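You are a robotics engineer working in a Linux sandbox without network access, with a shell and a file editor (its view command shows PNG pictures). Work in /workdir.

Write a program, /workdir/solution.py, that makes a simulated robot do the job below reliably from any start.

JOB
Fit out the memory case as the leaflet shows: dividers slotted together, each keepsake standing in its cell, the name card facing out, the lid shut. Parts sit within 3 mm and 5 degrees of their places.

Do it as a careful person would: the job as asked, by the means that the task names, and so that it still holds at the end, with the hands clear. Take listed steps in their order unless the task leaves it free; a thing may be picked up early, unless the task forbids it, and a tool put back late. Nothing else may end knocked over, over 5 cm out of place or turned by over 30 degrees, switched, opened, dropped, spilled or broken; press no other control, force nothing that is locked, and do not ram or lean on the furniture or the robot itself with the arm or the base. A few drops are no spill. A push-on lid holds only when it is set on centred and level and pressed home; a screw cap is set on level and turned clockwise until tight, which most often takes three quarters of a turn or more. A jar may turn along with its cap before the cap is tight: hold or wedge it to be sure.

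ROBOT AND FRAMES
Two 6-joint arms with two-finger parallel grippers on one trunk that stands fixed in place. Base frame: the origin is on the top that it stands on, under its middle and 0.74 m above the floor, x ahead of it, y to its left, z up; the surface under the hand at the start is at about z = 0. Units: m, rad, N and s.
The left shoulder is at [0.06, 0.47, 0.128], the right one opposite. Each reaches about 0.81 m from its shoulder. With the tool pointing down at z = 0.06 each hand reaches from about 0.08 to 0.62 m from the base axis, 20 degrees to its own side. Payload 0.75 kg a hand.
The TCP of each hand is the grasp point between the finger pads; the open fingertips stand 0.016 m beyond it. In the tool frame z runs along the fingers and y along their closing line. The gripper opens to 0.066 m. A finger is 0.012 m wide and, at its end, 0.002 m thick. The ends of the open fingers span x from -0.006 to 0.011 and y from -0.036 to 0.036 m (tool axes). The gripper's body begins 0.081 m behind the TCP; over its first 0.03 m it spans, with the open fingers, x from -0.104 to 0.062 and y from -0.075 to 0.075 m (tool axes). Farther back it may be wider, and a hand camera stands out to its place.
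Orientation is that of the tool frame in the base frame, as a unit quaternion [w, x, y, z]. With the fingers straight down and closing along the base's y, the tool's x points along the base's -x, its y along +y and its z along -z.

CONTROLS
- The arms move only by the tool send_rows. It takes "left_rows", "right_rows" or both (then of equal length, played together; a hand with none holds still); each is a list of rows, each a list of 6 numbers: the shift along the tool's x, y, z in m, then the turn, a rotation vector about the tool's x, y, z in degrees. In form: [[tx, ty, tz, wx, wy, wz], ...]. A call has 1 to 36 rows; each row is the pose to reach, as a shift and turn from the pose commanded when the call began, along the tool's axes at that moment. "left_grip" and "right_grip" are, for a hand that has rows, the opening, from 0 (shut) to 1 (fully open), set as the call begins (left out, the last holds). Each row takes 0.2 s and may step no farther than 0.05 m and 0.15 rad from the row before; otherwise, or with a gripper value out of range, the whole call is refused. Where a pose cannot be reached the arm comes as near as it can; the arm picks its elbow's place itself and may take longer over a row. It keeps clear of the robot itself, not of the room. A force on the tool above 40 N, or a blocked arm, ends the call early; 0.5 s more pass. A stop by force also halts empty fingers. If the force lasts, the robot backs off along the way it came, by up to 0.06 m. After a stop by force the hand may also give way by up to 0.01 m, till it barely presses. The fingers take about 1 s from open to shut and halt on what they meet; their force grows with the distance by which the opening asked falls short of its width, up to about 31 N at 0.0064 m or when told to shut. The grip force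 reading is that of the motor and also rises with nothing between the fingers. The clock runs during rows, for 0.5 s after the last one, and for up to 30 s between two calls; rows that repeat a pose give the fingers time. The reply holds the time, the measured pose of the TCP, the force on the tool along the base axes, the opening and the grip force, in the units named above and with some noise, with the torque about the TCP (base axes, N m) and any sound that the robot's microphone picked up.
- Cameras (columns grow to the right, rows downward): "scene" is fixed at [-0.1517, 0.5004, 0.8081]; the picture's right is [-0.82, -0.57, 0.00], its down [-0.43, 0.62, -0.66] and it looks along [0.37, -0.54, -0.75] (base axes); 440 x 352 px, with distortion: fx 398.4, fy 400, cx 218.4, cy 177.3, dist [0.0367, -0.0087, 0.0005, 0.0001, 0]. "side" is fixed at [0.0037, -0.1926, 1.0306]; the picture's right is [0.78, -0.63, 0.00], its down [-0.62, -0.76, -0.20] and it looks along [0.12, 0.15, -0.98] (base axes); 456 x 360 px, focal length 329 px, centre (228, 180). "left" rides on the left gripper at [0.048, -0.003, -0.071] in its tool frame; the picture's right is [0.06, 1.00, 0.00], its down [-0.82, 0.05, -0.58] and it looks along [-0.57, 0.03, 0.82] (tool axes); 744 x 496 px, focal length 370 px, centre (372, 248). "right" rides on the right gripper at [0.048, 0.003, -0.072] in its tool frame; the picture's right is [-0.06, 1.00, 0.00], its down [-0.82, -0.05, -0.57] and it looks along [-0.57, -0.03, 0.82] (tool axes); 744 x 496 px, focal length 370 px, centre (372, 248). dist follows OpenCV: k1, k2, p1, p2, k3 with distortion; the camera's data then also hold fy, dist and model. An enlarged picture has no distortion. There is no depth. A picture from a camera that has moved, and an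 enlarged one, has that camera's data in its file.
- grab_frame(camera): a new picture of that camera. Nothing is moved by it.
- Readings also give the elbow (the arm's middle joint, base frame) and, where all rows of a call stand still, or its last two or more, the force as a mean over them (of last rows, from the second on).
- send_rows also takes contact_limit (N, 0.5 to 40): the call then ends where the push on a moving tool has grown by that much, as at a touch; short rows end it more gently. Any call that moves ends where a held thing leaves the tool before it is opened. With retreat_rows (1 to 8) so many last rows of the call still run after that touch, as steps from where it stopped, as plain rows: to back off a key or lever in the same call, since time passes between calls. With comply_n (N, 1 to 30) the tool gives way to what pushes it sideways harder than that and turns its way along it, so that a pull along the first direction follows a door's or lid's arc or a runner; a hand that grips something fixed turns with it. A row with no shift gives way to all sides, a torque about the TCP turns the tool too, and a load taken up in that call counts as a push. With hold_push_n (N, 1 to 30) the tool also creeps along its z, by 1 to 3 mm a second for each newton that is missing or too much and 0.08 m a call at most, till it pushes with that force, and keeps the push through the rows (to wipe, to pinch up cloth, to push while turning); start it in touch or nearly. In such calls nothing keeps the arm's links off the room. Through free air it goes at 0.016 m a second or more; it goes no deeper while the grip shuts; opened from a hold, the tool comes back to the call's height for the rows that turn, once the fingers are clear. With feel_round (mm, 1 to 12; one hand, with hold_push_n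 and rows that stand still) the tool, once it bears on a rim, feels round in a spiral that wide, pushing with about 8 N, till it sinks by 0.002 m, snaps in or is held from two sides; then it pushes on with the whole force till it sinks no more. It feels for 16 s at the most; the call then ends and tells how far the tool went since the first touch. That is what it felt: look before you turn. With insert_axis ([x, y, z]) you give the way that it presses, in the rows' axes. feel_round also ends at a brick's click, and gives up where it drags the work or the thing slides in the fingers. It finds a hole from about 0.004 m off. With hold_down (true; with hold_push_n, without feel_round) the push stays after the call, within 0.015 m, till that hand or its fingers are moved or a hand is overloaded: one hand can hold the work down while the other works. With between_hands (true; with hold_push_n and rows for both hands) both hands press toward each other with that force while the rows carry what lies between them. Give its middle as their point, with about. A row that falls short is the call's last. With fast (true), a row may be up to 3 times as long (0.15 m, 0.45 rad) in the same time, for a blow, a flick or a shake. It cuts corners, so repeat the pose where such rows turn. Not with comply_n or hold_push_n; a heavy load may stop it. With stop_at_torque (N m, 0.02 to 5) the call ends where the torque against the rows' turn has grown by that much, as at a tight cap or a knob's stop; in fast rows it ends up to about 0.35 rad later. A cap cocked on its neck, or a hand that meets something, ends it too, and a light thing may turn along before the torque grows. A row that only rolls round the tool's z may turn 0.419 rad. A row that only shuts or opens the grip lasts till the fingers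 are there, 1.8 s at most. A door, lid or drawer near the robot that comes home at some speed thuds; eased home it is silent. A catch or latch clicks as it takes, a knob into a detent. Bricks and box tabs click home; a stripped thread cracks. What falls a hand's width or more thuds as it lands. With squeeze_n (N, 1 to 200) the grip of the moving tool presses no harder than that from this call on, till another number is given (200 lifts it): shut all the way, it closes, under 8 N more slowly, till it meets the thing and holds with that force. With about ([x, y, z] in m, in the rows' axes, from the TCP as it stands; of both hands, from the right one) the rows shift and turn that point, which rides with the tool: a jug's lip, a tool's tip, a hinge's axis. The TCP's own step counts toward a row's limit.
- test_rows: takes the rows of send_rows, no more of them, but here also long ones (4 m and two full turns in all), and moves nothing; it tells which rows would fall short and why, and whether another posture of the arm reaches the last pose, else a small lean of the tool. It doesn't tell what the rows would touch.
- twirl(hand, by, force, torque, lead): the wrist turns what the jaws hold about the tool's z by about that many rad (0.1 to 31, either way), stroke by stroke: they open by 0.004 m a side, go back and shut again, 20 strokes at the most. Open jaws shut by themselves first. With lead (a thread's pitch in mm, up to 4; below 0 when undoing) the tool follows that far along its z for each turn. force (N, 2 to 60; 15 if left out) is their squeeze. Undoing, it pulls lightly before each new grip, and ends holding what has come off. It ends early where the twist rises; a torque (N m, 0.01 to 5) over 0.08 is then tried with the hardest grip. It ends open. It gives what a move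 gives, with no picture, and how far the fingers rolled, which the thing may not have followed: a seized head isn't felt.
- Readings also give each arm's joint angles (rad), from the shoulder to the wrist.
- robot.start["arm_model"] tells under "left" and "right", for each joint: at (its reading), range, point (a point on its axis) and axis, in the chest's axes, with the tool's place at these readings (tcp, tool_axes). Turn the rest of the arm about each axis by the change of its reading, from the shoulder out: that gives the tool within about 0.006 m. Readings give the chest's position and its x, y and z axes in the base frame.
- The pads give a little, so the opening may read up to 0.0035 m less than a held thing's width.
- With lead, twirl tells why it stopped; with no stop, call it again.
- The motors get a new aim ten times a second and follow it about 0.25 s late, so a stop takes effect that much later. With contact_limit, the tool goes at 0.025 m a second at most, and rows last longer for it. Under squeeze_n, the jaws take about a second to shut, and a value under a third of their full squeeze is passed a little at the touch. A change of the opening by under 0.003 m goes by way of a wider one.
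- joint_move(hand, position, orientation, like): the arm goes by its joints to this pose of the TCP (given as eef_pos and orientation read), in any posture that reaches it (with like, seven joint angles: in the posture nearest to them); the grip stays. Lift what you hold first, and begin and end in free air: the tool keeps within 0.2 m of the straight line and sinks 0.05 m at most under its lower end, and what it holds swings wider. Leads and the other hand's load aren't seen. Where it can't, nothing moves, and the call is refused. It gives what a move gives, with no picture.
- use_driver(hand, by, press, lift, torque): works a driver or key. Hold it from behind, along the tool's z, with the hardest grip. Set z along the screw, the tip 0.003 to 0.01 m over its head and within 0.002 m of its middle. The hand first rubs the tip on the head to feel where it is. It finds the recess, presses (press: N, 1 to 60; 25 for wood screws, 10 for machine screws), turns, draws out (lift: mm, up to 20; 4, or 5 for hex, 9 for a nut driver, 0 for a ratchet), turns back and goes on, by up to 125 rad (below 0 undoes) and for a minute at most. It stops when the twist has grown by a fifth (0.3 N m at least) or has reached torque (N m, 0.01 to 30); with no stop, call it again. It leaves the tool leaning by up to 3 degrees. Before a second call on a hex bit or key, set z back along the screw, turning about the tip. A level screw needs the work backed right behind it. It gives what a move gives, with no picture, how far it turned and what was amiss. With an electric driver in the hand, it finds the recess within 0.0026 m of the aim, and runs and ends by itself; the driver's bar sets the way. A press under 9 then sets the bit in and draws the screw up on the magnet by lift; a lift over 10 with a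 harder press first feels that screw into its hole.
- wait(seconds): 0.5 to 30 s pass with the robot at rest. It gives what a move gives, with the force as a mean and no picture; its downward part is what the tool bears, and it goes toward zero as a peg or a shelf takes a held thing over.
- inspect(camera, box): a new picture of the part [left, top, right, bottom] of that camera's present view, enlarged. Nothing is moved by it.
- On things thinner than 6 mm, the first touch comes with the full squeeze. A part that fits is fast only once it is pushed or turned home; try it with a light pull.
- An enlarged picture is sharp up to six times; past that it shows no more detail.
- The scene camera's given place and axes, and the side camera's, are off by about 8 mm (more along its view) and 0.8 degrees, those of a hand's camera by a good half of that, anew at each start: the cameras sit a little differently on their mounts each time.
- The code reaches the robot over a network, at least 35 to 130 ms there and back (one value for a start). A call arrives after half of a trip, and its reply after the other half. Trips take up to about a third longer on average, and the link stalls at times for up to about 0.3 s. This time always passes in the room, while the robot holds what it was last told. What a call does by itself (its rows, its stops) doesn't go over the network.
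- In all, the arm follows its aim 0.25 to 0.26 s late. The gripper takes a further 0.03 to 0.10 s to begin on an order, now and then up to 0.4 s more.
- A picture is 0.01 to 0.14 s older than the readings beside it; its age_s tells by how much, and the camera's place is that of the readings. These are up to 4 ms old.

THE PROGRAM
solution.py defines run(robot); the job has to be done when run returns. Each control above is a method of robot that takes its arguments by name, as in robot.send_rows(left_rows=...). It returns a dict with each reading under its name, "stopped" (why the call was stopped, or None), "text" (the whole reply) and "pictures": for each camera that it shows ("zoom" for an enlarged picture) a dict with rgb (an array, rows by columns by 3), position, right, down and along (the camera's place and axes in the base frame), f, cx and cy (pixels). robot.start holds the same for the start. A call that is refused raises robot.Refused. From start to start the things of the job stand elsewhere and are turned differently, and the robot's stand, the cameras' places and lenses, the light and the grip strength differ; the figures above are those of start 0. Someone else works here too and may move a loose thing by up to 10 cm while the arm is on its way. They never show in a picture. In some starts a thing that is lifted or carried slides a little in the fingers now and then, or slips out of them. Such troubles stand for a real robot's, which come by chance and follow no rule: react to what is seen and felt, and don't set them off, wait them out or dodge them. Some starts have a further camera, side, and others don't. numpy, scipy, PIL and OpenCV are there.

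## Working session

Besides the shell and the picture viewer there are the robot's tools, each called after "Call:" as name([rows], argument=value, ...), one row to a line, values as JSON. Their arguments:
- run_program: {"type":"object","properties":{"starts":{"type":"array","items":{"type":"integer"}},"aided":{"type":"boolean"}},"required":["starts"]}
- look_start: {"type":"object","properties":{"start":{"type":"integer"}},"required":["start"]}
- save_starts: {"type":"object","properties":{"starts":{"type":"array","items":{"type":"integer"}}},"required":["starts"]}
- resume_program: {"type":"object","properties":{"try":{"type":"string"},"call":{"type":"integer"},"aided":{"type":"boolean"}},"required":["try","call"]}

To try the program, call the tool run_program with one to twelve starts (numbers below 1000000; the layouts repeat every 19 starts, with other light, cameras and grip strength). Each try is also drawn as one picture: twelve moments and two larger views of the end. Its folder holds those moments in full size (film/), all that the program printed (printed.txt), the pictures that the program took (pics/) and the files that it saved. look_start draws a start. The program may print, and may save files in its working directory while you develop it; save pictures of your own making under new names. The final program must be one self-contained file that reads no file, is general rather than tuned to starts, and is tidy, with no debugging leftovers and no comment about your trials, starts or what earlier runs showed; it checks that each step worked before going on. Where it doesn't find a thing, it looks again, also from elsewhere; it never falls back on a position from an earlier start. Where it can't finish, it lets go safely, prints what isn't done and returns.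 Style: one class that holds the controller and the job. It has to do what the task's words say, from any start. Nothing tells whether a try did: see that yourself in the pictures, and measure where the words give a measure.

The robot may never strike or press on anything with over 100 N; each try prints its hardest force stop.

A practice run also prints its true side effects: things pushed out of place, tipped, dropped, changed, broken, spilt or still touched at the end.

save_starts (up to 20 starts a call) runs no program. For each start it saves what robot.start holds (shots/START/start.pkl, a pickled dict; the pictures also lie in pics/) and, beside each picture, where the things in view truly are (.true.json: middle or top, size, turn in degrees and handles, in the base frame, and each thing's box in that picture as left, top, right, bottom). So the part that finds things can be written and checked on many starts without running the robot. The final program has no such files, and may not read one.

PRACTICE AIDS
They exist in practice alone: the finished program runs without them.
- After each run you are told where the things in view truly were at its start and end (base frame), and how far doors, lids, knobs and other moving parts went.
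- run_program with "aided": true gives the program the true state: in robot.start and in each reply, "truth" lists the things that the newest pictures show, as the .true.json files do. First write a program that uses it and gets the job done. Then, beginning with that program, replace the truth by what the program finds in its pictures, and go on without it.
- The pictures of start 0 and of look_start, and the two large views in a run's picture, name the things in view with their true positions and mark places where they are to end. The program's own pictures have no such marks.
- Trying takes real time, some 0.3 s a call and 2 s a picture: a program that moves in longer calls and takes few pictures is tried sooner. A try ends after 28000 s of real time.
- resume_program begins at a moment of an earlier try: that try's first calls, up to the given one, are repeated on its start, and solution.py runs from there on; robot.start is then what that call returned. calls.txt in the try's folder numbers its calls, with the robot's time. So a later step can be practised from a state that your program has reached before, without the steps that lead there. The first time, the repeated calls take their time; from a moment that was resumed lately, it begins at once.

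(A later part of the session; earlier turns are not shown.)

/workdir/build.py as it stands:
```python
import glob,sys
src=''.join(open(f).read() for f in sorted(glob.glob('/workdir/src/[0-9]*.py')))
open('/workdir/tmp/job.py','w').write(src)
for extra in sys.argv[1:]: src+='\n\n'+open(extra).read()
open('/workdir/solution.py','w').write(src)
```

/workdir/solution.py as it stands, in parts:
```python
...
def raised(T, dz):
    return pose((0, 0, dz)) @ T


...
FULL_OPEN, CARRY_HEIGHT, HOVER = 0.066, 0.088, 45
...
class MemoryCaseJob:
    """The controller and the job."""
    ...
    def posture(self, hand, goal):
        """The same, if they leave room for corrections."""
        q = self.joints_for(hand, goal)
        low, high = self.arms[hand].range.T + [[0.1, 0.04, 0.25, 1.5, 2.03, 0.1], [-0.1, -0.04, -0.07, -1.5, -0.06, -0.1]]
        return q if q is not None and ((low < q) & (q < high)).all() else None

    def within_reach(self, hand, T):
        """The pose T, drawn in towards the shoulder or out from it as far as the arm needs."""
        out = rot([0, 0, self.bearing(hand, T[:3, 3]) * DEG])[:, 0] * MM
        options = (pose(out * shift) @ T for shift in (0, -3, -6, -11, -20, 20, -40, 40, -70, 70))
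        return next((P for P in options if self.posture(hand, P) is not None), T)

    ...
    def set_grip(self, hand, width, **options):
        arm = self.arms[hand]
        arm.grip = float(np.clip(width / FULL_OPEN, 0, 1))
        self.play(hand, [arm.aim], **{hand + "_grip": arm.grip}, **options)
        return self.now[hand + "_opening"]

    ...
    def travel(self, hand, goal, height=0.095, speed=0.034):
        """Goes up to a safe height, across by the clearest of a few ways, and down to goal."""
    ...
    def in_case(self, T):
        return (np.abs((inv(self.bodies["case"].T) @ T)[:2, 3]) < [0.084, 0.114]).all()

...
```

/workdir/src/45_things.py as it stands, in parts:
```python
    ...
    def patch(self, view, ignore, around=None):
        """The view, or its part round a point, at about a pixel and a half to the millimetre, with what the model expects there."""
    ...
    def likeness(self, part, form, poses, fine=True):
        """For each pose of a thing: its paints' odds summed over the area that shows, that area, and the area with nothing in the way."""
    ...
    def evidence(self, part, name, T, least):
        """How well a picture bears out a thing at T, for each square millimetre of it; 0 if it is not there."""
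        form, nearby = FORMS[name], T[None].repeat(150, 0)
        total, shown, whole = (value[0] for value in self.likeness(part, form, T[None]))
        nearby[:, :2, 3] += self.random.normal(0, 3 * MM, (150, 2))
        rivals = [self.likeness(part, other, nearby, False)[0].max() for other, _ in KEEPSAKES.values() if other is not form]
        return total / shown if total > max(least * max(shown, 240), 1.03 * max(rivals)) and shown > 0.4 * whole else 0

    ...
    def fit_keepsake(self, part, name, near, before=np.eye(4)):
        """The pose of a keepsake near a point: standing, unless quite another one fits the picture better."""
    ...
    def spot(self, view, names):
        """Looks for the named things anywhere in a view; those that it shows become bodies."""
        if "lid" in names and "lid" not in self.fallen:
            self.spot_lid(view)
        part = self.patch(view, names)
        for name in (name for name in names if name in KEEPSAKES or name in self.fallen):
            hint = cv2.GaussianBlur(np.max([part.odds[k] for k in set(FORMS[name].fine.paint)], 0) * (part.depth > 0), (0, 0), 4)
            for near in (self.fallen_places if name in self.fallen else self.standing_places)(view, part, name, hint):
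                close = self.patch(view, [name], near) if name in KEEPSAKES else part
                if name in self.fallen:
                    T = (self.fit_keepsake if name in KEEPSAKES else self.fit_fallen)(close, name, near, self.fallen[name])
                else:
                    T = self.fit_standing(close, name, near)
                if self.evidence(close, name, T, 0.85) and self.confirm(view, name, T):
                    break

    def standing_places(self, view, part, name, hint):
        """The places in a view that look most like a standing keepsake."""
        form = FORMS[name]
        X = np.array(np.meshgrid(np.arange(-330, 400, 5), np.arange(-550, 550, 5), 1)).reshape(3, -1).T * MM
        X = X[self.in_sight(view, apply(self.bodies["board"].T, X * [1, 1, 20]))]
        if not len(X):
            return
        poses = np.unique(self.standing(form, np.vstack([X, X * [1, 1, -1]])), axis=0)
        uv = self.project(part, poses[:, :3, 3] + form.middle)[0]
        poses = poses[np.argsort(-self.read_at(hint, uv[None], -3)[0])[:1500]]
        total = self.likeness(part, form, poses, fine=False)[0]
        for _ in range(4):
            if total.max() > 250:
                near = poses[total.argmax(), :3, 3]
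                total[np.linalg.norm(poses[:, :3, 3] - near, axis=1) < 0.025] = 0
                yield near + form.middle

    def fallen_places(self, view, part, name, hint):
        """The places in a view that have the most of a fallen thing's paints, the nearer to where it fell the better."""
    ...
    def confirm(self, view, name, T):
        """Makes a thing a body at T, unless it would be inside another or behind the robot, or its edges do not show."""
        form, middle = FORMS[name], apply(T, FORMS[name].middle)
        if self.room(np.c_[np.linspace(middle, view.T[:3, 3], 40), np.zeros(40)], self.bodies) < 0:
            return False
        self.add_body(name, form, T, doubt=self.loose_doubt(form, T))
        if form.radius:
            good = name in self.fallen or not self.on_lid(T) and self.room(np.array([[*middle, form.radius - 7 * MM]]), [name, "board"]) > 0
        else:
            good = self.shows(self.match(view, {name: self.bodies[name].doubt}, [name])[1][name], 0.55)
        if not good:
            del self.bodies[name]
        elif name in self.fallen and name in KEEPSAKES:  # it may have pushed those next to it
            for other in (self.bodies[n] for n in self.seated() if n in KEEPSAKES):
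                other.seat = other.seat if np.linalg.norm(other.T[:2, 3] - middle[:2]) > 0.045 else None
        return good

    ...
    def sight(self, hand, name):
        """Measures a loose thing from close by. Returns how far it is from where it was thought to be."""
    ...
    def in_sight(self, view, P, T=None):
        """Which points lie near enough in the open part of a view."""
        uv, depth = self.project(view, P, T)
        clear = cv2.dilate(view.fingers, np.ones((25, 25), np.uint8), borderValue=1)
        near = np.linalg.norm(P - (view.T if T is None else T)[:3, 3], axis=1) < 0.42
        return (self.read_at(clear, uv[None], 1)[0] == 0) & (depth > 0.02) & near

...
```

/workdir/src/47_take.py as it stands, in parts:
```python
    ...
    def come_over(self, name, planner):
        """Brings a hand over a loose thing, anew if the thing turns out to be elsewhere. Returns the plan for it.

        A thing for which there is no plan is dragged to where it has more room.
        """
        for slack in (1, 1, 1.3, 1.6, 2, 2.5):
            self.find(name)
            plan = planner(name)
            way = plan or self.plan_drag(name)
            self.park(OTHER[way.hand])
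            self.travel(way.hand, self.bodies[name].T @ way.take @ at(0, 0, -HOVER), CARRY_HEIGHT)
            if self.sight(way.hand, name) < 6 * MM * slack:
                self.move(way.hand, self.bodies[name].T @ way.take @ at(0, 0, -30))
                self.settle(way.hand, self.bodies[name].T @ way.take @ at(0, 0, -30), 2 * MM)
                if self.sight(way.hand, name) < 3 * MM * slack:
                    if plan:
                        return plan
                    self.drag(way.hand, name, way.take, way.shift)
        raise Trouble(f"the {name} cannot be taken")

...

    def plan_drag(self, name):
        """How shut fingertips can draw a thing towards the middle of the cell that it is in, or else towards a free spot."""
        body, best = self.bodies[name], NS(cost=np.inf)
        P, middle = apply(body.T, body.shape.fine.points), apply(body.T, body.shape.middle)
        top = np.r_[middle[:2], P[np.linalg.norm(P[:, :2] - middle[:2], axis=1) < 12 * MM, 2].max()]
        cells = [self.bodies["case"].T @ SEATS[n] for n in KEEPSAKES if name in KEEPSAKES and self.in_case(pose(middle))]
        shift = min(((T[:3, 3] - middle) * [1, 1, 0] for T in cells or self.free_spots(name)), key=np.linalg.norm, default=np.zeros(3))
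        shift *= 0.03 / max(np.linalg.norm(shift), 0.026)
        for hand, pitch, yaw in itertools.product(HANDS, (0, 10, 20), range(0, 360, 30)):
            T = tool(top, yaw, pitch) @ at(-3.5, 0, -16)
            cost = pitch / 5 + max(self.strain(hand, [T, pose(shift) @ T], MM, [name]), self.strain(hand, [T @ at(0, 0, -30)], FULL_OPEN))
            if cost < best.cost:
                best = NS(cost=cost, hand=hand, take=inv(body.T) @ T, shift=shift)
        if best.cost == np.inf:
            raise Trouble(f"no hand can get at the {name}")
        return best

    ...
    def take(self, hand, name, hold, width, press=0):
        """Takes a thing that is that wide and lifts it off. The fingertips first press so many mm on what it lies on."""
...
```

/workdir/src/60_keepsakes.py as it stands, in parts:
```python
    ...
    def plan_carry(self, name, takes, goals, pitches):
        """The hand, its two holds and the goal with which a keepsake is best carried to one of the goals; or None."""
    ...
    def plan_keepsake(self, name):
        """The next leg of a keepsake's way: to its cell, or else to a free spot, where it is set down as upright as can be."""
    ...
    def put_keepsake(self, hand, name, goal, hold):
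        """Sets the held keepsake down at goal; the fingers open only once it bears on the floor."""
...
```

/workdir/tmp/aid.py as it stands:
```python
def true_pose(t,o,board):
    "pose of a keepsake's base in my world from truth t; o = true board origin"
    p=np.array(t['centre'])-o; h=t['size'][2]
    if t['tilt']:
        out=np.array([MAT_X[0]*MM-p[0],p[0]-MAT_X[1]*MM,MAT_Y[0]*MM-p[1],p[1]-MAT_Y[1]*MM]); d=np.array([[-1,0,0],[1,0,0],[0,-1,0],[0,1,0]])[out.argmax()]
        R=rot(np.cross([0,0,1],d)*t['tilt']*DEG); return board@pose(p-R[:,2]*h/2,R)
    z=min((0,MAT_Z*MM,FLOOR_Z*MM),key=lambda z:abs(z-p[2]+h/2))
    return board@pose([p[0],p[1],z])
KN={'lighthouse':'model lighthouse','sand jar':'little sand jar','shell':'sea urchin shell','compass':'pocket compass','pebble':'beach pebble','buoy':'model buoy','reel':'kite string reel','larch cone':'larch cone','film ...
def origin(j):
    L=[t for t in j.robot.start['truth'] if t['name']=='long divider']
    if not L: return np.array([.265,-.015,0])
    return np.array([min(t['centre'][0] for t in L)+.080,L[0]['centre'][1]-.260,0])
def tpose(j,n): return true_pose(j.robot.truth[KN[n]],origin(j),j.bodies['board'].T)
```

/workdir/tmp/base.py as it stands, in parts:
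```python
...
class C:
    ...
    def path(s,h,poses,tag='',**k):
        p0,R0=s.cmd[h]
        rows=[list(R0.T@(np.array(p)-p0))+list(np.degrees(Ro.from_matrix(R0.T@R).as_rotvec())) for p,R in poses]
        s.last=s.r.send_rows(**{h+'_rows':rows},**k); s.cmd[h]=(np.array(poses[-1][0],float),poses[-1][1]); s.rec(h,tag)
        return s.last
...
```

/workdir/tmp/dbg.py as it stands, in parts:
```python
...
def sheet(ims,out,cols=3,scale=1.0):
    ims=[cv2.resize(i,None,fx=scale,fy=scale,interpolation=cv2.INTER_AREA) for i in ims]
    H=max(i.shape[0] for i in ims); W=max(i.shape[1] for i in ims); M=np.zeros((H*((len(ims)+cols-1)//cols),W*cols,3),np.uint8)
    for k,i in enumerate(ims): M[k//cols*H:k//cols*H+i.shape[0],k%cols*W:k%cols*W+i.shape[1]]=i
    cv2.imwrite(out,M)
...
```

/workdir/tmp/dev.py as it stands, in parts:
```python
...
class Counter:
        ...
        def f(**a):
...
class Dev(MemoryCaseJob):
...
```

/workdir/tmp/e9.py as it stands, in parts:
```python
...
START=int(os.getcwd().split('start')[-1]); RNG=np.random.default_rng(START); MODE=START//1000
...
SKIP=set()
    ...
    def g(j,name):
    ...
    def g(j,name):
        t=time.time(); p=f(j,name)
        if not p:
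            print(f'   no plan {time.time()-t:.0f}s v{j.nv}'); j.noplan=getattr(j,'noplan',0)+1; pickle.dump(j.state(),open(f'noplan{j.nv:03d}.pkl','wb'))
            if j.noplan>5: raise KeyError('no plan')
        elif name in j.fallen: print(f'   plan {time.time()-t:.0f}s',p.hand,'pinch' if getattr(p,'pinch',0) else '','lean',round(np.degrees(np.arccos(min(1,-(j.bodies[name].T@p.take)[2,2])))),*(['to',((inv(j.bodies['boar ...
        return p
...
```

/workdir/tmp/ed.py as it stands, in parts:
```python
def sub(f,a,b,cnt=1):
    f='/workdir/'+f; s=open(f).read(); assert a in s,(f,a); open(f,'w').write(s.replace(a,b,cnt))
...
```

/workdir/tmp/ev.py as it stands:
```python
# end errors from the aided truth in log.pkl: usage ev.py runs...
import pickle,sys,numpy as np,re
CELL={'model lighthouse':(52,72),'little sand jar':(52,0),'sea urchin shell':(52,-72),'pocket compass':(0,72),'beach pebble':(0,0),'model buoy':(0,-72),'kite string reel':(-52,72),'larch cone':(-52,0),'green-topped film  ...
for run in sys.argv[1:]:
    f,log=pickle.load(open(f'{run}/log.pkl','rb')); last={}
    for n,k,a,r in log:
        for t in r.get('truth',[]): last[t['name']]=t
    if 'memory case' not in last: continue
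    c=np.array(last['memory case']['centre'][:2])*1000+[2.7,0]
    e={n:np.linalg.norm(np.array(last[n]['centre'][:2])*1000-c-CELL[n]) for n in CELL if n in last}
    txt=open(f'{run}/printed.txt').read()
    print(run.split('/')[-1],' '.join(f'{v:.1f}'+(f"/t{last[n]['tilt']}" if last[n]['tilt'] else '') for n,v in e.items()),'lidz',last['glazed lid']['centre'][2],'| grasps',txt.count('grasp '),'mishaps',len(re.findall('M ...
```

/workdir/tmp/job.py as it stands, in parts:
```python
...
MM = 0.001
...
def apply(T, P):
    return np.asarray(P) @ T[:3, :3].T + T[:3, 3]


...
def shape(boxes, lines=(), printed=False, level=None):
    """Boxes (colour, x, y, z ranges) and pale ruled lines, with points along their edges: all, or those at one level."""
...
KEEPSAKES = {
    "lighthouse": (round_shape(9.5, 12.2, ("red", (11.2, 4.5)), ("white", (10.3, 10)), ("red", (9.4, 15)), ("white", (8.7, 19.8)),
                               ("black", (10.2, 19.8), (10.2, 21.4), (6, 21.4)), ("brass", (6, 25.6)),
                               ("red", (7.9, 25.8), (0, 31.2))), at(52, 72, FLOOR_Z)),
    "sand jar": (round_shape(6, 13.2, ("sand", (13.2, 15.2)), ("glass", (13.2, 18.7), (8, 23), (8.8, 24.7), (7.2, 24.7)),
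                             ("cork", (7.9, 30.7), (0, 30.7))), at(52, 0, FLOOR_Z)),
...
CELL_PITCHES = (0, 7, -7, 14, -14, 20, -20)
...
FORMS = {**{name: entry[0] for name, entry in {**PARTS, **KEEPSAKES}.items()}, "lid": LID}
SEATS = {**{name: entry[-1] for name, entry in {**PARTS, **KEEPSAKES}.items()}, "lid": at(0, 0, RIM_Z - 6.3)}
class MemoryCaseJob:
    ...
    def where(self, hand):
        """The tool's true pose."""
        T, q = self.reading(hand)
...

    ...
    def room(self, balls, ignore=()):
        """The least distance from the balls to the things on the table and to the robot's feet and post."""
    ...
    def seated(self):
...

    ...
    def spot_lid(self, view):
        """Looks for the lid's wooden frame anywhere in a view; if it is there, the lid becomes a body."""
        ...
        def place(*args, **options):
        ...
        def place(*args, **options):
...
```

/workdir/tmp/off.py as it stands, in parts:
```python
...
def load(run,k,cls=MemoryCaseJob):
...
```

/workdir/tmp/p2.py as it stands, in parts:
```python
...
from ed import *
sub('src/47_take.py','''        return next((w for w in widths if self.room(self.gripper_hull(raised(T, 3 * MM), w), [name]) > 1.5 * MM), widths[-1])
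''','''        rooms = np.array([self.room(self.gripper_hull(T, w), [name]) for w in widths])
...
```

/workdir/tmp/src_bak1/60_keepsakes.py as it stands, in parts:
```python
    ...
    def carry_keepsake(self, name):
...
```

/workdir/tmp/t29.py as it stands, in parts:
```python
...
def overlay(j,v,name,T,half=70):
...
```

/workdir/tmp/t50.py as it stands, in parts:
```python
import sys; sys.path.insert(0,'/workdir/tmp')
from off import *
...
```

```bash
cd /workdir && export OMP_NUM_THREADS=1 OPENBLAS_NUM_THREADS=1 && cat src/70_lid.py; grep -n "survey_board" -A28 src/40_vision.py src/50_parts.py src/45_things.py | head -60; cat tmp/e9.py; cat tmp/ed.py; python3 tmp/ev.py runs/028_* | cut -c1-250; grep -c "" /dev/null; grep -h "Mishap\|NOT SEEN\|UNLOC" runs/028_*/printed.txt | sort | uniq -c
```

```text
    # ------------------------------------------------------------ lid

    def plan_lid(self, name):
        """Which hand takes the lid's knob, how it holds it, and the lid's pose on the case."""
        lid, case, best = self.bodies[name], self.bodies["case"], NS(cost=np.inf)
        seat = min((SEATS[name] @ at(0, 0, 0, flip) for flip in (0, 180)), key=lambda T: self.swing(LID, case.T @ T, lid.T))
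        for pitch, hand, yaw in itertools.product((0, 8, 14, 20, 26), HANDS, range(0, 360, 15)):
            if best.cost < pitch / 10:
                break
            hold = tool((0, 0, 20 * MM), yaw, pitch) @ at(-3.5, 0, -9)
            cost = pitch / 10 + self.strain(hand, [raised(T @ hold, up) for T in (lid.T, case.T @ seat) for up in (0.065, 0)], FULL_OPEN, [name])
            if cost < best.cost:
                best = NS(cost=cost, hand=hand, take=hold, seat=seat)
        return best if best.cost < np.inf else None

    def measure_lid(self, hand, seat):
        """Finds the lid with the given hand's camera. Returns how far its corners are from their places, in mm."""
        lid = self.bodies["lid"]
        expected = lid.T
        for slack in (1, 3):
            if self.watch(hand, "lid", spread(1.5 * slack, [1.5 * slack, 1.5 * slack, 0.7 * slack], lid.T), 0.7):
                corners = np.array([[x * 0.084, y * 0.114, 0] for x in SIGNS for y in SIGNS])
                return (apply(inv(self.bodies["case"].T @ seat) @ lid.T, corners) - corners) / MM
            lid.T = expected
        raise Trouble("the lid is not seen over the case")

    def lower_lid(self, hand, seat):
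        """Dips one corner of the lid's lip into the case, slides it against both walls there, and levels the lid."""
        lid = self.bodies["lid"]

        def place(height, shift=0, dip=0):
            return (self.bodies["case"].T @ seat @ at(x * shift, y * shift, height)
                    @ turn([-y * dip / 114, x * dip / 84, 0]) @ inv(lid.grasp))
        for x, y in [(1, 1), (-1, -1), (1, -1), (-1, 1)] * 2:
            off = self.measure_lid(OTHER[hand], seat)
            lid.grasp = inv(self.where(hand)) @ lid.T
            if np.abs(off[:, 2]).max() < 1.8 and np.abs(off).max() < 2.6:
                return
            self.move(hand, place(18, -3, 3), speed=0.006)
            self.settle(hand, place(18, -3, 3), 1 * MM, 3)
            self.move(hand, place(3, -3, 3), speed=0.003, free=False)
            self.move(hand, place(1, 4, 3), place(-2, 3, 1), place(-4), speed=0.002, free=False)
        raise Trouble("the lid does not go in")

    def shut_lid(self, name):
        plan = self.come_over(name, self.plan_lid)
        hand, other, hold, seat = plan.hand, OTHER[plan.hand], plan.take, plan.seat
        self.take(hand, name, hold, 22 * MM)
        goal = self.bodies["case"].T @ seat
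        hover = raised(goal @ hold, 0.022)
        avoid = [self.hull(hand, T, self.posture(hand, T), 0.03) for T in (hover, goal @ hold)]
        self.travel(hand, hover, hover[2, 3] + 0.004, speed=0.022)
        self.travel(other, self.vantage(other, apply(goal, LID.rough.points[::40] * [0.75, 0.75, 0] + [0, 0, 0.019]), avoid))
        self.lower_lid(hand, seat)
        self.release(hand, 0.04)
        if np.abs(self.measure_lid(other, seat)).max() > 2.8:
            self.lose(name)
            raise Trouble("the lid does not sit in its place")
        self.bodies[name].seat = seat

src/50_parts.py:3:    def survey_board(self):
src/50_parts.py-4-        """Calibrates the hand cameras, finds the board and takes a first fix of both arms on it."""
src/50_parts.py-5-        pictures = self.robot.start["pictures"]
src/50_parts.py-6-        calibrated = {hand: self.calibrate(hand, self.make_view(hand, pictures[hand])) for hand in HANDS}
src/50_parts.py-7-        board = self.find_board([self.hand_view(camera, picture) if camera in HANDS else self.make_view(camera, picture)
src/50_parts.py-8-                                 for camera, picture in pictures.items()])
src/50_parts.py-9-        self.add_body("board", board_shape(), board, sure=True)
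src/50_parts.py-10-        self.add_body("case", case_shape(), board, sure=True, doubt=self.case_play())
src/50_parts.py-11-        for name, (form, place) in FIXTURES.items():
src/50_parts.py-12-            self.add_body(name, form, board @ place)
src/50_parts.py-13-        for name, (form, stand, _) in PARTS.items():
src/50_parts.py-14-            self.add_body(name, form, board @ stand, sure=True, doubt=spread([0.6, 1, 0.02], [0.02, 0.7, 0.3], board))
src/50_parts.py-15-        for hand in HANDS:
src/50_parts.py-16-            side = np.sign(self.arms[hand].point[0, 1])
src/50_parts.py-17-            for out, bearing in ((0.13, -25), (0.08, -35), (0.18, -15), (0.1, -10)):
src/50_parts.py-18-                self.travel(hand, self.viewpoint(hand, apply(board, [0, out * side, 0]), bearing * side, 0.08, 0.27, rise=-8))
src/50_parts.py-19-                if not calibrated[hand]:
src/50_parts.py-20-                    calibrated[hand] = self.calibrate(hand, self.snap(hand))
src/50_parts.py-21-                view = self.snap(hand)
src/50_parts.py-22-                if self.locate(view, least=0.72):
src/50_parts.py-23-                    break
src/50_parts.py-24-            else:
src/50_parts.py-25-                raise Trouble("the board is not where it seemed to be")
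src/50_parts.py-26-            self.white_balance(view)
src/50_parts.py-27-            self.spot(view, [name for name in ("lid", *KEEPSAKES) if name not in self.bodies])
src/50_parts.py-28-            self.park(hand)
src/50_parts.py-29-
src/50_parts.py-30-    def top_holds(self, name):
src/50_parts.py-31-        """The ways in which a hand that holds a flat part from above can lower it into its place."""
# practice of the recovery: opens the fingers on the way. start//1000: 1 keepsakes, 2 flat parts and lid, 3 both
START=int(os.getcwd().split('start')[-1]); RNG=np.random.default_rng(START); MODE=START//1000
DROPS={}
if MODE in (1,3): DROPS.update({str(n):RNG.uniform(.1,1) for n in RNG.choice(list(KEEPSAKES),5 if MODE==1 else 3,replace=False)})
if MODE in (2,3): DROPS.update({str(n):RNG.uniform(.1,1) for n in [RNG.choice(list(PARTS)[:2]),RNG.choice(list(PARTS)[2:4]),'name card','lid']})
if MODE==4: DROPS.update({str(n):RNG.uniform(.1,.6) for n in ['near long divider','right short divider','name card']})
print('drops',{k:round(v,2) for k,v in DROPS.items()})
TN={**KN,'far long divider':'long divider','near long divider':'long divider','left short divider':'short divider','right short divider':'short divider','name card':'seaside name card','lid':'glazed lid'}
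SKIP=set()
def _play(j,hand,aims,**o):
    n=j.arms[hand].held
    if n in DROPS and len(aims)>7 and getattr(j,'travelling',0):
        k=max(int(len(aims)*DROPS.pop(n)),2); MemoryCaseJob.play(j,hand,aims[:k],**o); print('   DROP',n,'from',(apply(inv(j.bodies['board'].T)@j.bodies[n].T,FORMS[n].middle)*1000).round(),'call',j.robot.n)
        j.set_grip(hand,j.now[hand+'_opening']+.009); j.set_grip(hand,0)
        return True
    return MemoryCaseJob.play(j,hand,aims,**o)
def _travel(j,*a,**k):
    j.travelling=1
    try: return MemoryCaseJob.travel(j,*a,**k)
    finally: j.travelling=0
def tline(j,n):
    ts=[t for t in j.robot.log[-1][3].get('truth',[]) if t['name']==TN[n]]
    if not ts: return ''
    me=apply(inv(j.bodies['board'].T)@(j.bodies[n].T if n in j.bodies else j.fallen.get(n,np.eye(4))),FORMS[n].middle)
    t=min(ts,key=lambda t:np.linalg.norm(np.array(t['centre'])-origin(j)-me))
    return f"me {(me*1000).round()} tilt {tilt_of(j,n)} | true {((np.array(t['centre'])-origin(j))*1000).round()} tilt {t['tilt']} yaw {t['yaw']}"
def _spot2(j,view,names):
    names=list(names); t=time.time(); MemoryCaseJob.spot(j,view,names)
    print(f'   spot v{j.nv} {view.camera}','' if getattr(view,'located',1) else 'UNLOCATED',[(n,n in j.bodies,tline(j,n)) if n in j.fallen else n for n in names if n in j.bodies or n in j.fallen],f'{time.time()-t:.0f}s')
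def _sight2(j,hand,name):
    d=MemoryCaseJob.sight(j,hand,name)
    print(f'   sight v{j.nv} moved {d*1000:.1f} off',round(j.off_seat(name)*1000,1),tline(j,name) if name in j.fallen else terr(j,name) or '','' if getattr(j.last,'located',1) else 'UNLOCATED'); return d
def planned(f):
    def g(j,name):
        t=time.time()
        try: p=f(j,name)
        except Trouble:
            print(f'   no plan {time.time()-t:.0f}s v{j.nv}'); j.noplan=getattr(j,'noplan',0)+1; pickle.dump(j.state(),open(f'noplan{j.nv:03d}.pkl','wb'))
            if j.noplan>1: raise KeyError('no plan')
            raise
        if name in j.fallen: print(f'   plan {time.time()-t:.0f}s',p.hand,'pinch' if getattr(p,'pinch',0) else '','lean',round(np.degrees(np.arccos(min(1,-(j.bodies[name].T@p.take)[2,2])))),*(['to',((inv(j.bodies['board'].T)@p.goal)[:3,3]*1000).round(),'tilt',round(np.degrees(np.arccos(min(p.goal[2,2],1))))] if name in KEEPSAKES else []))
        return p
    return g
def _step2(j,name):
    j.noplan=0
    try: _step(j,name)
    except (Trouble,KeyError) as t:
        print('GAVE UP',name,repr(t)); SKIP.add(name); j.let_go()
        if name in PARTS and name!='name card': raise Trouble('no dividers')
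Dev.play=_play; Dev.travel=_travel; Dev.spot=_spot2; Dev.sight=_sight2; Dev.do_step=_step2
Dev.plan_keepsake=planned(MemoryCaseJob.plan_keepsake); Dev.plan_part=planned(MemoryCaseJob.plan_part); Dev.plan_lid=planned(MemoryCaseJob.plan_lid)
Dev.to_do=lambda j:[n for n in MemoryCaseJob.to_do(j) if n not in SKIP]
if MODE==5:
    LOW={str(n):np.array([RNG.uniform(-5,5),RNG.choice([-1,1])*RNG.uniform(6,14),RNG.uniform(30,45)])*MM for n in (['lighthouse','shell','pebble','reel','film tub'],['sand jar','shell','compass','buoy','larch cone'])[START%2]}
    def _put(j,hand,name,goal,hold):
        if name in LOW and j.in_case(goal):
            T=goal@hold; j.travel(hand,raised(T,CARRY_HEIGHT-T[2,3]),CARRY_HEIGHT); j.move(hand,pose(LOW[name])@T,speed=.01); print('   DROP',name,LOW.pop(name)*1000,'call',j.robot.n)
            j.set_grip(hand,j.now[hand+'_opening']+.009); j.set_grip(hand,0)
        MemoryCaseJob.put_keepsake(j,hand,name,goal,hold)
    Dev.put_keepsake=_put
def planned(f):
    def g(j,name):
        t=time.time(); p=f(j,name)
        if not p:
            print(f'   no plan {time.time()-t:.0f}s v{j.nv}'); j.noplan=getattr(j,'noplan',0)+1; pickle.dump(j.state(),open(f'noplan{j.nv:03d}.pkl','wb'))
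            if j.noplan>5: raise KeyError('no plan')
        elif name in j.fallen: print(f'   plan {time.time()-t:.0f}s',p.hand,'pinch' if getattr(p,'pinch',0) else '','lean',round(np.degrees(np.arccos(min(1,-(j.bodies[name].T@p.take)[2,2])))),*(['to',((inv(j.bodies['board'].T)@p.goal)[:3,3]*1000).round(),'tilt',round(np.degrees(np.arccos(min(p.goal[2,2],1))))] if name in KEEPSAKES else []))
        return p
    return g
Dev.plan_keepsake=planned(MemoryCaseJob.plan_keepsake); Dev.plan_part=planned(MemoryCaseJob.plan_part); Dev.plan_lid=planned(MemoryCaseJob.plan_lid)
def _drag(j,hand,name,touch,shift): print('   drag',hand,(shift*1000).round(),'call',j.robot.n); MemoryCaseJob.drag(j,hand,name,touch,shift)
Dev.drag=_drag
if MODE==5: SKIP.update(['name card','lid'])
def sub(f,a,b,cnt=1):
    f='/workdir/'+f; s=open(f).read(); assert a in s,(f,a); open(f,'w').write(s.replace(a,b,cnt))
def cut(f,a,b,new):
    "replace from a up to (not including) b; b None = end"
    f='/workdir/'+f; s=open(f).read(); i=s.index(a); k=len(s) if b is None else s.index(b,i+1); open(f,'w').write(s[:i]+new+s[k:])
028_start42 1.0 1.0 1.6 1.0 0.3 1.0 1.6 0.3 2.0 1.3 2.0/t3 lidz 0.059 | grasps 19 mishaps 1
028_start43 1.6 1.2 1.0 1.2 1.2 0.3 1.0 1.6 1.3 1.6 1.4 lidz 0.059 | grasps 17 mishaps 1
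028_start45 1.0 1.0 1.6 0.3 1.2 1.3 1.3 1.6 1.3 1.6 1.4 lidz 0.059 | grasps 18 mishaps 0
028_start47 2.3 1.3 1.0 1.0 1.0 1.6 1.6 1.3 1.0 1.3 2.0 lidz 0.059 | grasps 19 mishaps 0
028_start48 1.0 0.3 0.3 2.1 1.0 0.3 0.7 1.3 1.2 1.6 1.0 lidz 0.059 | grasps 16 mishaps 0
028_start52 0.3 0.7 1.0 1.0 1.0 0.7 0.3 0.3 0.7 1.3 1.0 lidz 0.059 | grasps 17 mishaps 0
028_start54 0.7 1.7 15.6 132.6/t57 173.3 297.7 374.6 306.1 363.3 281.9 221.1 lidz 0.021 | grasps 10 mishaps 6
028_start55 0.3 1.3 0.3 1.2 1.2 1.2 1.6 1.0 0.7 1.6 1.0 lidz 0.059 | grasps 19 mishaps 0
0
      1       NOT SEEN [6. 9.] located True v 117
      1    sight v62 moved 1.4 [1110.66, 1.9, 1.0] tilt 0 off 380.8 ([-1.5, 0.7, 0.0], 'tilt', 0) UNLOCATED
      1    sight v63 moved 0.3 [1186.82, 2.07, 1.0] tilt 0 off 380.7 ([-1.5, 0.4, 0.0], 'tilt', 0) UNLOCATED
      1    sight v77 moved 0.5 [1123.81, 1.21, 1.0] tilt 11 off 398.3 ([0.3, 0.2, -0.1], 'tilt', 12) UNLOCATED
      1    sight v78 moved 0.3 [1086.02, 1.18, 1.0] tilt 11 off 398.1 ([0.5, 0.1, -0.1], 'tilt', 12) UNLOCATED
      1    sight v87 moved 0.5 [2062.13, 2.43, 1.0] tilt 0 off 480.8 ([-0.4, 0.2, 0.0], 'tilt', 0) UNLOCATED
      1    sight v88 moved 0.4 [2040.43, 2.41, 1.0] tilt 0 off 480.5 ([-0.1, -0.1, 0.0], 'tilt', 0) UNLOCATED
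      1    sight v95 moved 0.9 [1985.13, 2.35, 1.0] tilt 0 off 466.8 ([0.9, -0.4, 0.0], 'tilt', 0) UNLOCATED
      5 Mishap: no hand can get at the compass.
      1 Mishap: the compass slipped out of the fingers.
      1 Mishap: the lid slipped out of the fingers.
      1 Mishap: the name card does not sit in its place.
```

```bash
cd /workdir && cat src/50_parts.py
```

```text
    # ------------------------------------------------------------ dividers and card

    def survey_board(self):
        """Calibrates the hand cameras, finds the board and takes a first fix of both arms on it."""
        pictures = self.robot.start["pictures"]
        calibrated = {hand: self.calibrate(hand, self.make_view(hand, pictures[hand])) for hand in HANDS}
        board = self.find_board([self.hand_view(camera, picture) if camera in HANDS else self.make_view(camera, picture)
                                 for camera, picture in pictures.items()])
        self.add_body("board", board_shape(), board, sure=True)
        self.add_body("case", case_shape(), board, sure=True, doubt=self.case_play())
        for name, (form, place) in FIXTURES.items():
            self.add_body(name, form, board @ place)
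        for name, (form, stand, _) in PARTS.items():
            self.add_body(name, form, board @ stand, sure=True, doubt=spread([0.6, 1, 0.02], [0.02, 0.7, 0.3], board))
        for hand in HANDS:
            side = np.sign(self.arms[hand].point[0, 1])
            for out, bearing in ((0.13, -25), (0.08, -35), (0.18, -15), (0.1, -10)):
                self.travel(hand, self.viewpoint(hand, apply(board, [0, out * side, 0]), bearing * side, 0.08, 0.27, rise=-8))
                if not calibrated[hand]:
                    calibrated[hand] = self.calibrate(hand, self.snap(hand))
                view = self.snap(hand)
                if self.locate(view, least=0.72):
                    break
            else:
                raise Trouble("the board is not where it seemed to be")
            self.white_balance(view)
            self.spot(view, [name for name in ("lid", *KEEPSAKES) if name not in self.bodies])
            self.park(hand)

    def top_holds(self, name):
        """The ways in which a hand that holds a flat part from above can lower it into its place."""
        form, case = FORMS[name], self.bodies["case"]
        depth, flips = (7.5 * MM, [0]) if form is CARD else (17 * MM, [0, 180])
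        for hand, pitch, yaw, flip in itertools.product(HANDS, (0, 8, 14, 20, 26, -8, -14), (90, -90), flips):
            hold, seat = tool((0, 0, form.half[2] - depth), yaw, pitch) @ at(-4, 0, -15), SEATS[name] @ at(0, 0, 0, flip)
            strain = self.strain(hand, [raised(case.T @ seat @ turn([tilt * DEG, 0, 0]) @ hold, up) for tilt in (-3, 3) for up in (0, 0.05)])
            if strain < np.inf:
                yield NS(hand=hand, take=hold, seat=seat, cost=max(pitch, -2 * pitch) / 10, strain=strain, pinch=None)

    def edge_holds(self, name):
        """The ways in which a hand can pinch a flat part that lies on its face, with the fingertips on the ground."""
        part, form = self.bodies[name], FORMS[name]
        face = turn([0, np.sign(part.T[2, 0]) * np.pi / 2, 0])
        places, yaws = ([0], (0, 180)) if form is CARD else ([58, -58, 47, -47, 68, -68], (90, -90))
        for hand, place, yaw, pitch in itertools.product(HANDS, places, yaws, (0, 12, -12, 24, -24)):
            hold = face @ tool((0, place * MM, -form.half[0]), yaw, pitch) @ at(-4 - pitch / 4, 0, -16)
            width = 2 * form.half[1 if form is CARD else 2]
            spare = min(self.room(self.gripper_hull(part.T @ hold @ at(0, 0, -8), width + 12 * MM), [name]), 5 * MM)
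            cost = self.strain(hand, [part.T @ hold @ at(0, 0, -back) for back in (5, HOVER)], width + 5 * MM, [name])
            if cost < np.inf:
                yield NS(hand=hand, take=hold, pinch=width, cost=cost / 2 + abs(pitch) / 8 - spare / (2 * MM))

    def meeting(self, name, giver, taker):
        """A pose in the air at which two hands can both have a flat part, each with its own hold; or None."""
        options = []
        for x, y, yaw, roll in itertools.product((0.3, 0.22), (0, 0.08, -0.08), range(0, 360, 30), (-45, 45)):
            T = tool((x, y, 0.17), yaw, 0, roll) @ inv(taker.take)
            if max((T @ plan.take)[2, 2] for plan in (giver, taker)) < -0.55:
                cost = sum(self.strain(plan.hand, [T @ plan.take @ at(0, 0, -back) for back in (0, HOVER)], 0.04, [name]) for plan in (giver, taker))
                if cost < np.inf:
                    hulls = [self.hull(plan.hand, T @ plan.take, self.posture(plan.hand, T @ plan.take), 0.04) for plan in (giver, taker)]
                    if self.apart(*(hull[len(FINGER_HULL) * 2:] for hull in hulls)) > 0.015:
                        options.append((cost + 10 * abs(y), len(options), T))
        return min(options)[2] if options else None

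    def plan_part(self, name):
        """Which hand takes a flat part and how: from above if it stands, else by its edges, to hand it to the other."""
        part, tops = self.bodies[name], list(self.top_holds(name))
        for plan in tops:
            poses = [part.T @ plan.take @ at(0, 0, -back) for back in (0, HOVER)]
            plan.total = plan.cost + max(plan.strain, self.strain(plan.hand, poses, 0.01, [name]) if part.T[2, 2] > 0.7 else np.inf)
        if min((plan.total for plan in tops), default=np.inf) < np.inf:
            return min(tops, key=lambda plan: plan.total)
        for plan in sorted(self.edge_holds(name), key=lambda plan: plan.cost)[:12]:
            for plan.taker in sorted((top for top in tops if top.hand != plan.hand), key=lambda top: top.cost + top.strain)[:4]:
                plan.meeting = self.meeting(name, plan, plan.taker)
                if plan.meeting is not None:
                    return plan
        return None

    def hand_over(self, name, plan):
        """Picks up a flat part that lies on its face and passes it to the other hand, which takes it from above."""
        part, giver, taker, hold = self.bodies[name], plan.hand, plan.taker.hand, plan.taker.take
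        self.take(giver, name, plan.take, plan.pinch, press=3)
        self.travel(giver, plan.meeting @ plan.take, speed=0.025)
        self.look(giver)
        self.travel(taker, part.T @ hold @ at(0, 0, -HOVER))
        for back, doubt in ((25, 4), (0, 1.5)):
            if not self.shows(self.look(taker, {name: spread(doubt, doubt)}).support[name], 0.4):
                raise Trouble(f"the {name} is not seen in the hand")
            part.grasp = inv(self.where(giver)) @ part.T
            self.set_grip(taker, 0.03)
            self.move(taker, part.T @ hold @ at(0, 0, -back), speed=0.01)
            self.settle(taker, part.T @ hold @ at(0, 0, -back), 1 * MM, 3)
        self.take_hold(taker, name, hold, 2 * part.shape.half[0])
        self.release(giver, plan.pinch + 14 * MM, away=-0.05 * self.where(giver)[:3, 2])
        self.park(giver)

    def watch(self, hand, name, doubt, least=0.6):
        """This hand looks at a part near the case. True if the part was seen."""
        corners = np.array(np.meshgrid([-0.09, 0.09], [-0.12, 0.12], [0.01, 0.07])).reshape(3, -1).T
        view = self.look(hand, {name: doubt}, apply(self.bodies["case"].T, corners))
        return view.located and self.shows(view.support[name], least)

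    def measure_part(self, hand, name):
        """Finds a held flat part: its own hand's camera shows its plane, the other one its place in that plane."""
        part, arm = self.bodies[name], self.arms[hand]
        view, face = self.look(hand), turn([0, np.pi / 2, 0])
        if view.located:  # the part lies squarely between the fingers
            square = swung(part.grasp @ face, part.grasp[:3, 3] * [1, 0, 1], np.sign(part.grasp[:3, 0]) * [0, 1, 0])
            part.T = view.T @ inv(arm.mount) @ square @ inv(face)
            if part.shape is not CARD:
                self.match(view, {name: spread([1, 0.02, 0.02], [0.02, 0.02, 0.7], part.T)}, [name])
        expected = part.T
        for slack in (1, 3):
            if self.watch(OTHER[hand], name, spread([0.15, 2 * slack, 2 * slack], [2 * slack, 0.1, 0.05], part.T)):
                part.grasp = inv(self.where(hand)) @ part.T
                return
            part.T = expected
        raise Trouble(f"the {name} is not seen in the hand")

    def feet(self, name, seat):
        """How far the two lower corners of a flat part are from their places: sideways, lengthwise and upwards."""
        part = self.bodies[name]
        corners = np.array([[0, s * part.shape.hi[:, 1].max(), part.shape.lo[:, 2].min()] for s in SIGNS])
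        return (apply(inv(self.bodies["case"].T @ seat) @ part.T, corners) - corners) / MM

    def holding(self, name, seat, height, along=0, side=0, lean=0):
        """The tool's pose that puts a flat part's lower corners so many mm off their places (one value, or one for each)."""
        part = self.bodies[name]
        length, foot = 2 * part.shape.hi[:, 1].max() / MM, part.shape.lo[:, 2].min()
        height, side = np.ones(2) * height, np.ones(2) * side
        tilt = turn([np.diff(height)[0] / length, lean * DEG, -np.diff(side)[0] / length])
        middle = at(side.mean(), along, height.mean() + foot / MM)
        return self.bodies["case"].T @ seat @ middle @ tilt @ pose((0, 0, -foot)) @ inv(part.grasp)

    def lower_divider(self, hand, name, seat):
        """Leads a divider past the rim and past the ribs or slots; where it catches, lifts it and tries anew."""
        part = self.bodies[name]
        rim, gate = RIM_Z - FLOOR_Z, 25.3 if part.shape is LONG else 15

        def place(*args, **options):
            return self.holding(name, seat, *args, **options)
        for attempt in range(12):
            self.measure_part(hand, name)
            side, along, height = self.feet(name, seat).T
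            s = SIGNS[attempt % 2]
            if height.max() < rim - 2.5:  # the walls tell better than the picture where it is lengthwise
                part.grasp = part.grasp @ at(0, -along.mean(), 0)
            if height.max() >= rim - 2.5:
                slope = -4.5 * s * np.array(SIGNS)
                self.move(hand, place(rim + 8 + slope, -3 * s), speed=0.006)
                self.settle(hand, place(rim + 8 + slope, -3 * s), 1.2 * MM, 3)
                self.move(hand, place(rim + slope, -3 * s), place(rim + slope, 4 * s), place(rim - 6, 4 * s), place(rim - 7),
                          speed=0.003, free=False)
            elif height.max() > gate - 2.5 or np.abs(side).max() > 4:
                self.move(hand, place(gate + 3), speed=0.005, free=False)
                self.settle(hand, place(gate + 3), 0.6 * MM, 3, free=False)
                sweep = [place(gate - 3 - 3 * k / 6, side=2 * s * np.sin((k + np.array([-0.4, 0.4])) * np.pi / 3)) for k in range(1, 7)]
                self.move(hand, place(gate - 3), *sweep, place(gate - 7), speed=0.0025, free=False)
            elif height.max() > 1.2:
                self.move(hand, place(-3), speed=0.005, free=False)
            else:
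                return
        raise Trouble(f"the {name} does not go in")

    def lower_card(self, hand, name, seat):
        """Slides the card down the case's wall until its foot is in the holder, and sets it upright there."""
        mouth = 31.9 - FLOOR_Z

        def place(*args, **options):
            return self.holding(name, seat, *args, lean=-2, **options)
        for attempt in range(7):
            self.measure_part(hand, name)
            side, _, height = self.feet(name, seat).T
            if height.max() < mouth - 2.5 and side.mean() > -2.2:
                self.move(hand, self.holding(name, seat, height.mean(), side=1.5), speed=0.001, free=False)
                return
            s = SIGNS[attempt % 2]
            self.move(hand, place(max(height.max() + 2, mouth + 5), side=-7), speed=0.006, free=False)
            self.move(hand, place(mouth + 5, side=-5), speed=0.008)
            self.settle(hand, place(mouth + 4, side=-3), 0.8 * MM, 3)
            sweep = [place(mouth - 2 - 0.7 * k, 2.2 * s * np.sin(k * np.pi / 3), 3) for k in range(7)]
            self.move(hand, place(mouth + 3, side=3), *sweep, speed=0.003, free=False)
        raise Trouble(f"the {name} does not go in")

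    def watch_place(self, hand, name, avoid):
        """Brings a hand to where it sees a flat part's place in the case."""
        goal = self.bodies["case"].T @ SEATS[name]
        ends = np.array([[0, s * FORMS[name].half[1], z] for s in SIGNS for z in (0, 0.055)])
        self.travel(hand, self.vantage(hand, apply(goal, ends), avoid, goal[:3, 0]))

    def check_seat(self, hand, name, seat):
        """True, and noted as done, if this hand sees a flat part sitting in its place."""
        part, before = self.bodies[name], self.bodies[name].T
        part.T = self.bodies["case"].T @ seat
        if not self.watch(hand, name, spread([0.6, 0.7, 0.7], [0.3, 2, 0.3], part.T), 0.45):
            part.T = before
        elif np.abs(self.feet(name, seat)).max() < 2.5:
            part.seat, part.sure = seat, part.shape is not CARD
            return True
        self.fallen[name], part.doubt = part.T, self.loose_doubt(part.shape, part.T)
        return False

    def fit_part(self, name):
        self.find(name)
        if self.off_seat(name) < 0.02:
            self.park("right")
            self.watch_place("left", name, [self.present_hull("right")])
            if self.check_seat("left", name, SEATS[name]):
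                return
        plan = self.come_over(name, self.plan_part)
        if plan.pinch:
            self.hand_over(name, plan)
            plan = plan.taker
        else:
            self.take(plan.hand, name, plan.take, 2 * FORMS[name].half[0])
        hand, home = plan.hand, self.bodies["case"].T @ plan.seat @ plan.take
        hover = raised(home, 0.049)
        self.travel(hand, hover, height=hover[2, 3] + 0.006, speed=0.025)
        self.watch_place(OTHER[hand], name, [self.hull(hand, T, self.posture(hand, T), 0.02) for T in (hover, home)])
        (self.lower_card if FORMS[name] is CARD else self.lower_divider)(hand, name, plan.seat)
        self.release(hand, 0.016)
        if not self.check_seat(OTHER[hand], name, plan.seat):
            raise Trouble(f"the {name} does not sit in its place")
```

```bash
cd /workdir && export OMP_NUM_THREADS=1 OPENBLAS_NUM_THREADS=1 && rm -rf tmp/src_bak7 && cp -r src tmp/src_bak7 && cat > tmp/p1.py <<'E'
import sys; sys.path.insert(0,'/workdir/tmp')
from ed import *
sub('src/45_things.py','''            self.spot_lid(view)
        part = self.patch(view, names)
''','''            self.spot_lid(view)
        for name in self.fallen.keys() & set(names):
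            self.follow_pushed(view, self.fallen[name])
        part = self.patch(view, names)
''')
sub('src/45_things.py','''    def standing_places(self''','''    def follow_pushed(self, view, place):
        """Measures anew the seated keepsakes that a thing which fell from the given place may have pushed."""
        for name in (n for n in self.seated() if n in KEEPSAKES):
            body = self.bodies[name]
            middle = apply(body.T, body.shape.middle)
            if np.linalg.norm(middle[:2] - place[:2, 3]) < 0.08 and self.in_sight(view, middle[None])[0]:
                part = self.patch(view, [name], middle)
                T = self.fit_keepsake(part, name, middle, body.T)
                if np.linalg.norm(T[:3, 3] - body.T[:3, 3]) > 3 * MM and self.evidence(part, name, T, 0.85):
                    body.T, body.seat = T, None

    def standing_places(self''')
sub('src/45_things.py','''np.zeros(40)], self.bodies) < 0:''','''np.zeros(40)], self.bodies.keys() - {"leaflet"}) < 0:''')
sub('src/45_things.py','''or behind the robot, or its edges''','''or behind the robot or the leaflet, or its edges''')
sub('src/47_take.py','''        A thing for which there is no plan is dragged to where it has more room.
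''','''        A thing for which there is no plan is freed of its neighbour, or else dragged to where it has more room.
''')
sub('src/47_take.py','''            way = plan or self.plan_drag(name)
''','''            if not plan and self.make_room(name):
                continue
            way = plan or self.plan_drag(name)
''')
sub('src/47_take.py','''    def plan_drag(self, name):''','''    def make_room(self, name):
        """Carries a keepsake that is right beside the named thing to a free spot. False if there is none that can be carried."""
        balls = apply(self.bodies[name].T, FORMS[name].rough.points)
        for other in (n for n in KEEPSAKES if n != name and n in self.bodies):
            if self.room(np.c_[balls, np.full(len(balls), 5 * MM)], self.bodies.keys() - {other}) < 0 and self.plan_aside(other):
                self.carry_keepsake(other, self.come_over(other, self.plan_aside))
                self.sight(self.last_hand, other)
                return True
        return False

    def plan_drag(self, name):''')
E
echo
```

```text
(no output)
```

```bash
cd /workdir && export OMP_NUM_THREADS=1 OPENBLAS_NUM_THREADS=1 && python3 - <<'E'
s=open('tmp/p1.py').read()
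s=s.replace('''        balls = apply(self.bodies[name].T, FORMS[name].rough.points)
        for other in (n for n in KEEPSAKES if n != name and n in self.bodies):
            if self.room(np.c_[balls, np.full(len(balls), 5 * MM)], self.bodies.keys() - {other}) < 0 and self.plan_aside(other):
                self.carry_keepsake(other, self.come_over(other, self.plan_aside))
                self.sight(self.last_hand, other)
                return True
''','''        P, aside = apply(self.bodies[name].T, FORMS[name].rough.points), functools.partial(self.plan_keepsake, aside=True)
        for other in (n for n in KEEPSAKES if n != name and n in self.bodies):
            if self.room(np.c_[P, np.zeros(len(P))], self.bodies.keys() - {other}) < 5 * MM and aside(other):
                self.carry(other, self.come_over(other, aside))
                return True
''')
s+='''
sub('src/47_take.py',"""        if best.cost == np.inf:
            raise""","""        if best.cost == np.inf:
            del self.bodies[name]
            raise""")
sub('src/60_keepsakes.py',"def plan_keepsake(self, name):","def plan_keepsake(self, name, aside=False):")
sub('src/60_keepsakes.py',"plan = self.plan_carry(name, takes, [cell], CELL_PITCHES)\\n","plan = not aside and self.plan_carry(name, takes, [cell], CELL_PITCHES)\\n")
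sub('src/60_keepsakes.py',"""    def stand_keepsake(""","""    def carry(self, name, plan):
        self.take(plan.hand, name, plan.take, FORMS[name].width)
        self.put_keepsake(plan.hand, name, plan.goal, plan.put)

    def stand_keepsake(""")
sub('src/60_keepsakes.py',"""                return
            self.take(plan.hand, name, plan.take, FORMS[name].width)
            self.put_keepsake(plan.hand, name, plan.goal, plan.put)
""","""                return
            self.carry(name, plan)
""")
sub('src/45_things.py',"""        covers = np.array(covers, float)
""","""        covers = np.array(covers, float)
        liking = self.random.uniform(1 if near is None else 0.75, 1, len(places))  # a new search takes new viewpoints
""")
sub('src/45_things.py',"best = (covers @ unseen * np.where(parked, 0.5, 1)).argmax()","best = (covers @ unseen * liking * np.where(parked, 0.5, 1)).argmax()")
'''
open('tmp/p1.py','w').write(s)
E
python3 tmp/p1.py && python3 build.py && cat > tmp/t50.py <<'E'
import sys; sys.path.insert(0,'/workdir/tmp')
from off import *
from t29 import overlay,J
j,v=load('028_start54',84,J)
name='compass'
j.bodies.pop(name,None)
j.bodies['shell'].seat=SEATS['shell']
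t=time.time()
j.spot(v,[name]); print(time.time()-t,j.fit_note)
for n in ('shell','sand jar','compass'):
    if n in j.bodies: T=j.bodies[n].T; print(n,apply(T,FORMS[n].middle).round(4),np.degrees(np.arccos(T[2,2])).round(),j.bodies[n].seat is not None)
part=j.patch(v,[name])
hint = cv2.GaussianBlur(np.max([part.odds[k] for k in set(FORMS[name].fine.paint)], 0) * (part.depth > 0), (0, 0), 4)
ims=[]
for near in j.fallen_places(v,part,name,hint):
    close=j.patch(v,[name],near)
    T=j.fit_keepsake(close,name,near,j.fallen[name])
    t,s,w=(x[0] for x in j.likeness(close,FORMS[name],T[None]))
    print(near.round(3),apply(T,FORMS[name].middle).round(3),np.degrees(np.arccos(T[2,2])).round(),t,s,w,j.evidence(close,name,T,0.85))
    ims.append(overlay(j,v,name,T))
sheet(ims,'/workdir/tmp/o.jpg',5,1)
E
python3 tmp/t50.py
```

```text
6.379328966140747 ('compass', 560, np.float64(1.22), np.float64(1.0))
shell [ 0.321 -0.153  0.022] 0.0 False
sand jar [ 0.315 -0.066  0.027] 0.0 True
compass [ 0.302 -0.121  0.029] 75.0 False
[ 0.31  -0.072  0.056] [ 0.321 -0.061  0.018] 0.0 -110.4495069500265 56.890974248821095 987.8201118065675 0
[ 0.303 -0.114  0.026] [ 0.302 -0.121  0.029] 75.0 565.5182501434399 456.3803729753268 458.97017864539737 1.2391379726884386
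[ 0.469 -0.08   0.03 ] [ 0.492 -0.069  0.018] 59.0 487.984049621963 631.6393167916814 997.8729831457136 0
[ 0.479 -0.068  0.049] [ 0.493 -0.069  0.018] 60.0 468.4828013600112 568.0826034527856 997.4265421916899 0
[ 0.469 -0.057  0.028] [ 0.493 -0.07   0.018] 61.0 471.6490196447474 544.0349993660099 997.9379142369136 0.8669460975753079
```

```bash
cd /workdir && export OMP_NUM_THREADS=1 OPENBLAS_NUM_THREADS=1 && python3 - <<'E'
s=open('tmp/e9.py').read()
s=s.replace('''    def g(j,name):
        t=time.time(); p=f(j,name)
''','''    def g(j,name,**k):
        t=time.time(); p=f(j,name,**k)
        if k: print('   aside',name,bool(p)); return p
''')
s+='''
if MODE==6:
    # drops from carrying height onto filled cells or the lid
    OVER=[{'sand jar':'lid','compass':'shell','buoy':'sand jar','larch cone':'pebble'},{'shell':'lighthouse','pebble':'compass','reel':'lid','film tub':'buoy'},{'sand jar':'lighthouse','compass':'lid','pebble':'sand jar','reel':'compass'}][START%3]
    SKIP.update(['name card','lid'])
    def _put(j,hand,name,goal,hold):
        if name in OVER and j.in_case(goal):
            o=OVER.pop(name); off=np.array([RNG.uniform(-40,40),RNG.choice([-1,1])*RNG.uniform(30,80),0] if o=='lid' else [RNG.uniform(-10,10),RNG.choice([-1,1])*RNG.uniform(8,22),0])*MM
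            T=goal@hold; T[:2,3]+=(apply(j.bodies[o].T,off) if o=='lid' else j.bodies[o].T[:3,3]+off)[:2]-goal[:2,3]
            T=j.within_reach(hand,raised(T,CARRY_HEIGHT-T[2,3]))
            if j.posture(hand,T) is not None:
                j.travel(hand,T,CARRY_HEIGHT); print('   DROP',name,'over',o,(off*1000).round(),'call',j.robot.n)
                j.set_grip(hand,j.now[hand+'_opening']+.009); j.set_grip(hand,0)
        MemoryCaseJob.put_keepsake(j,hand,name,goal,hold)
    Dev.put_keepsake=_put
'''
open('tmp/e9.py','w').write(s)
E
python3 build.py tmp/dev.py tmp/aid.py tmp/e7.py tmp/e9.py && python3 -c "import ast;ast.parse(open('solution.py').read())"
```

```text
(no output)
```

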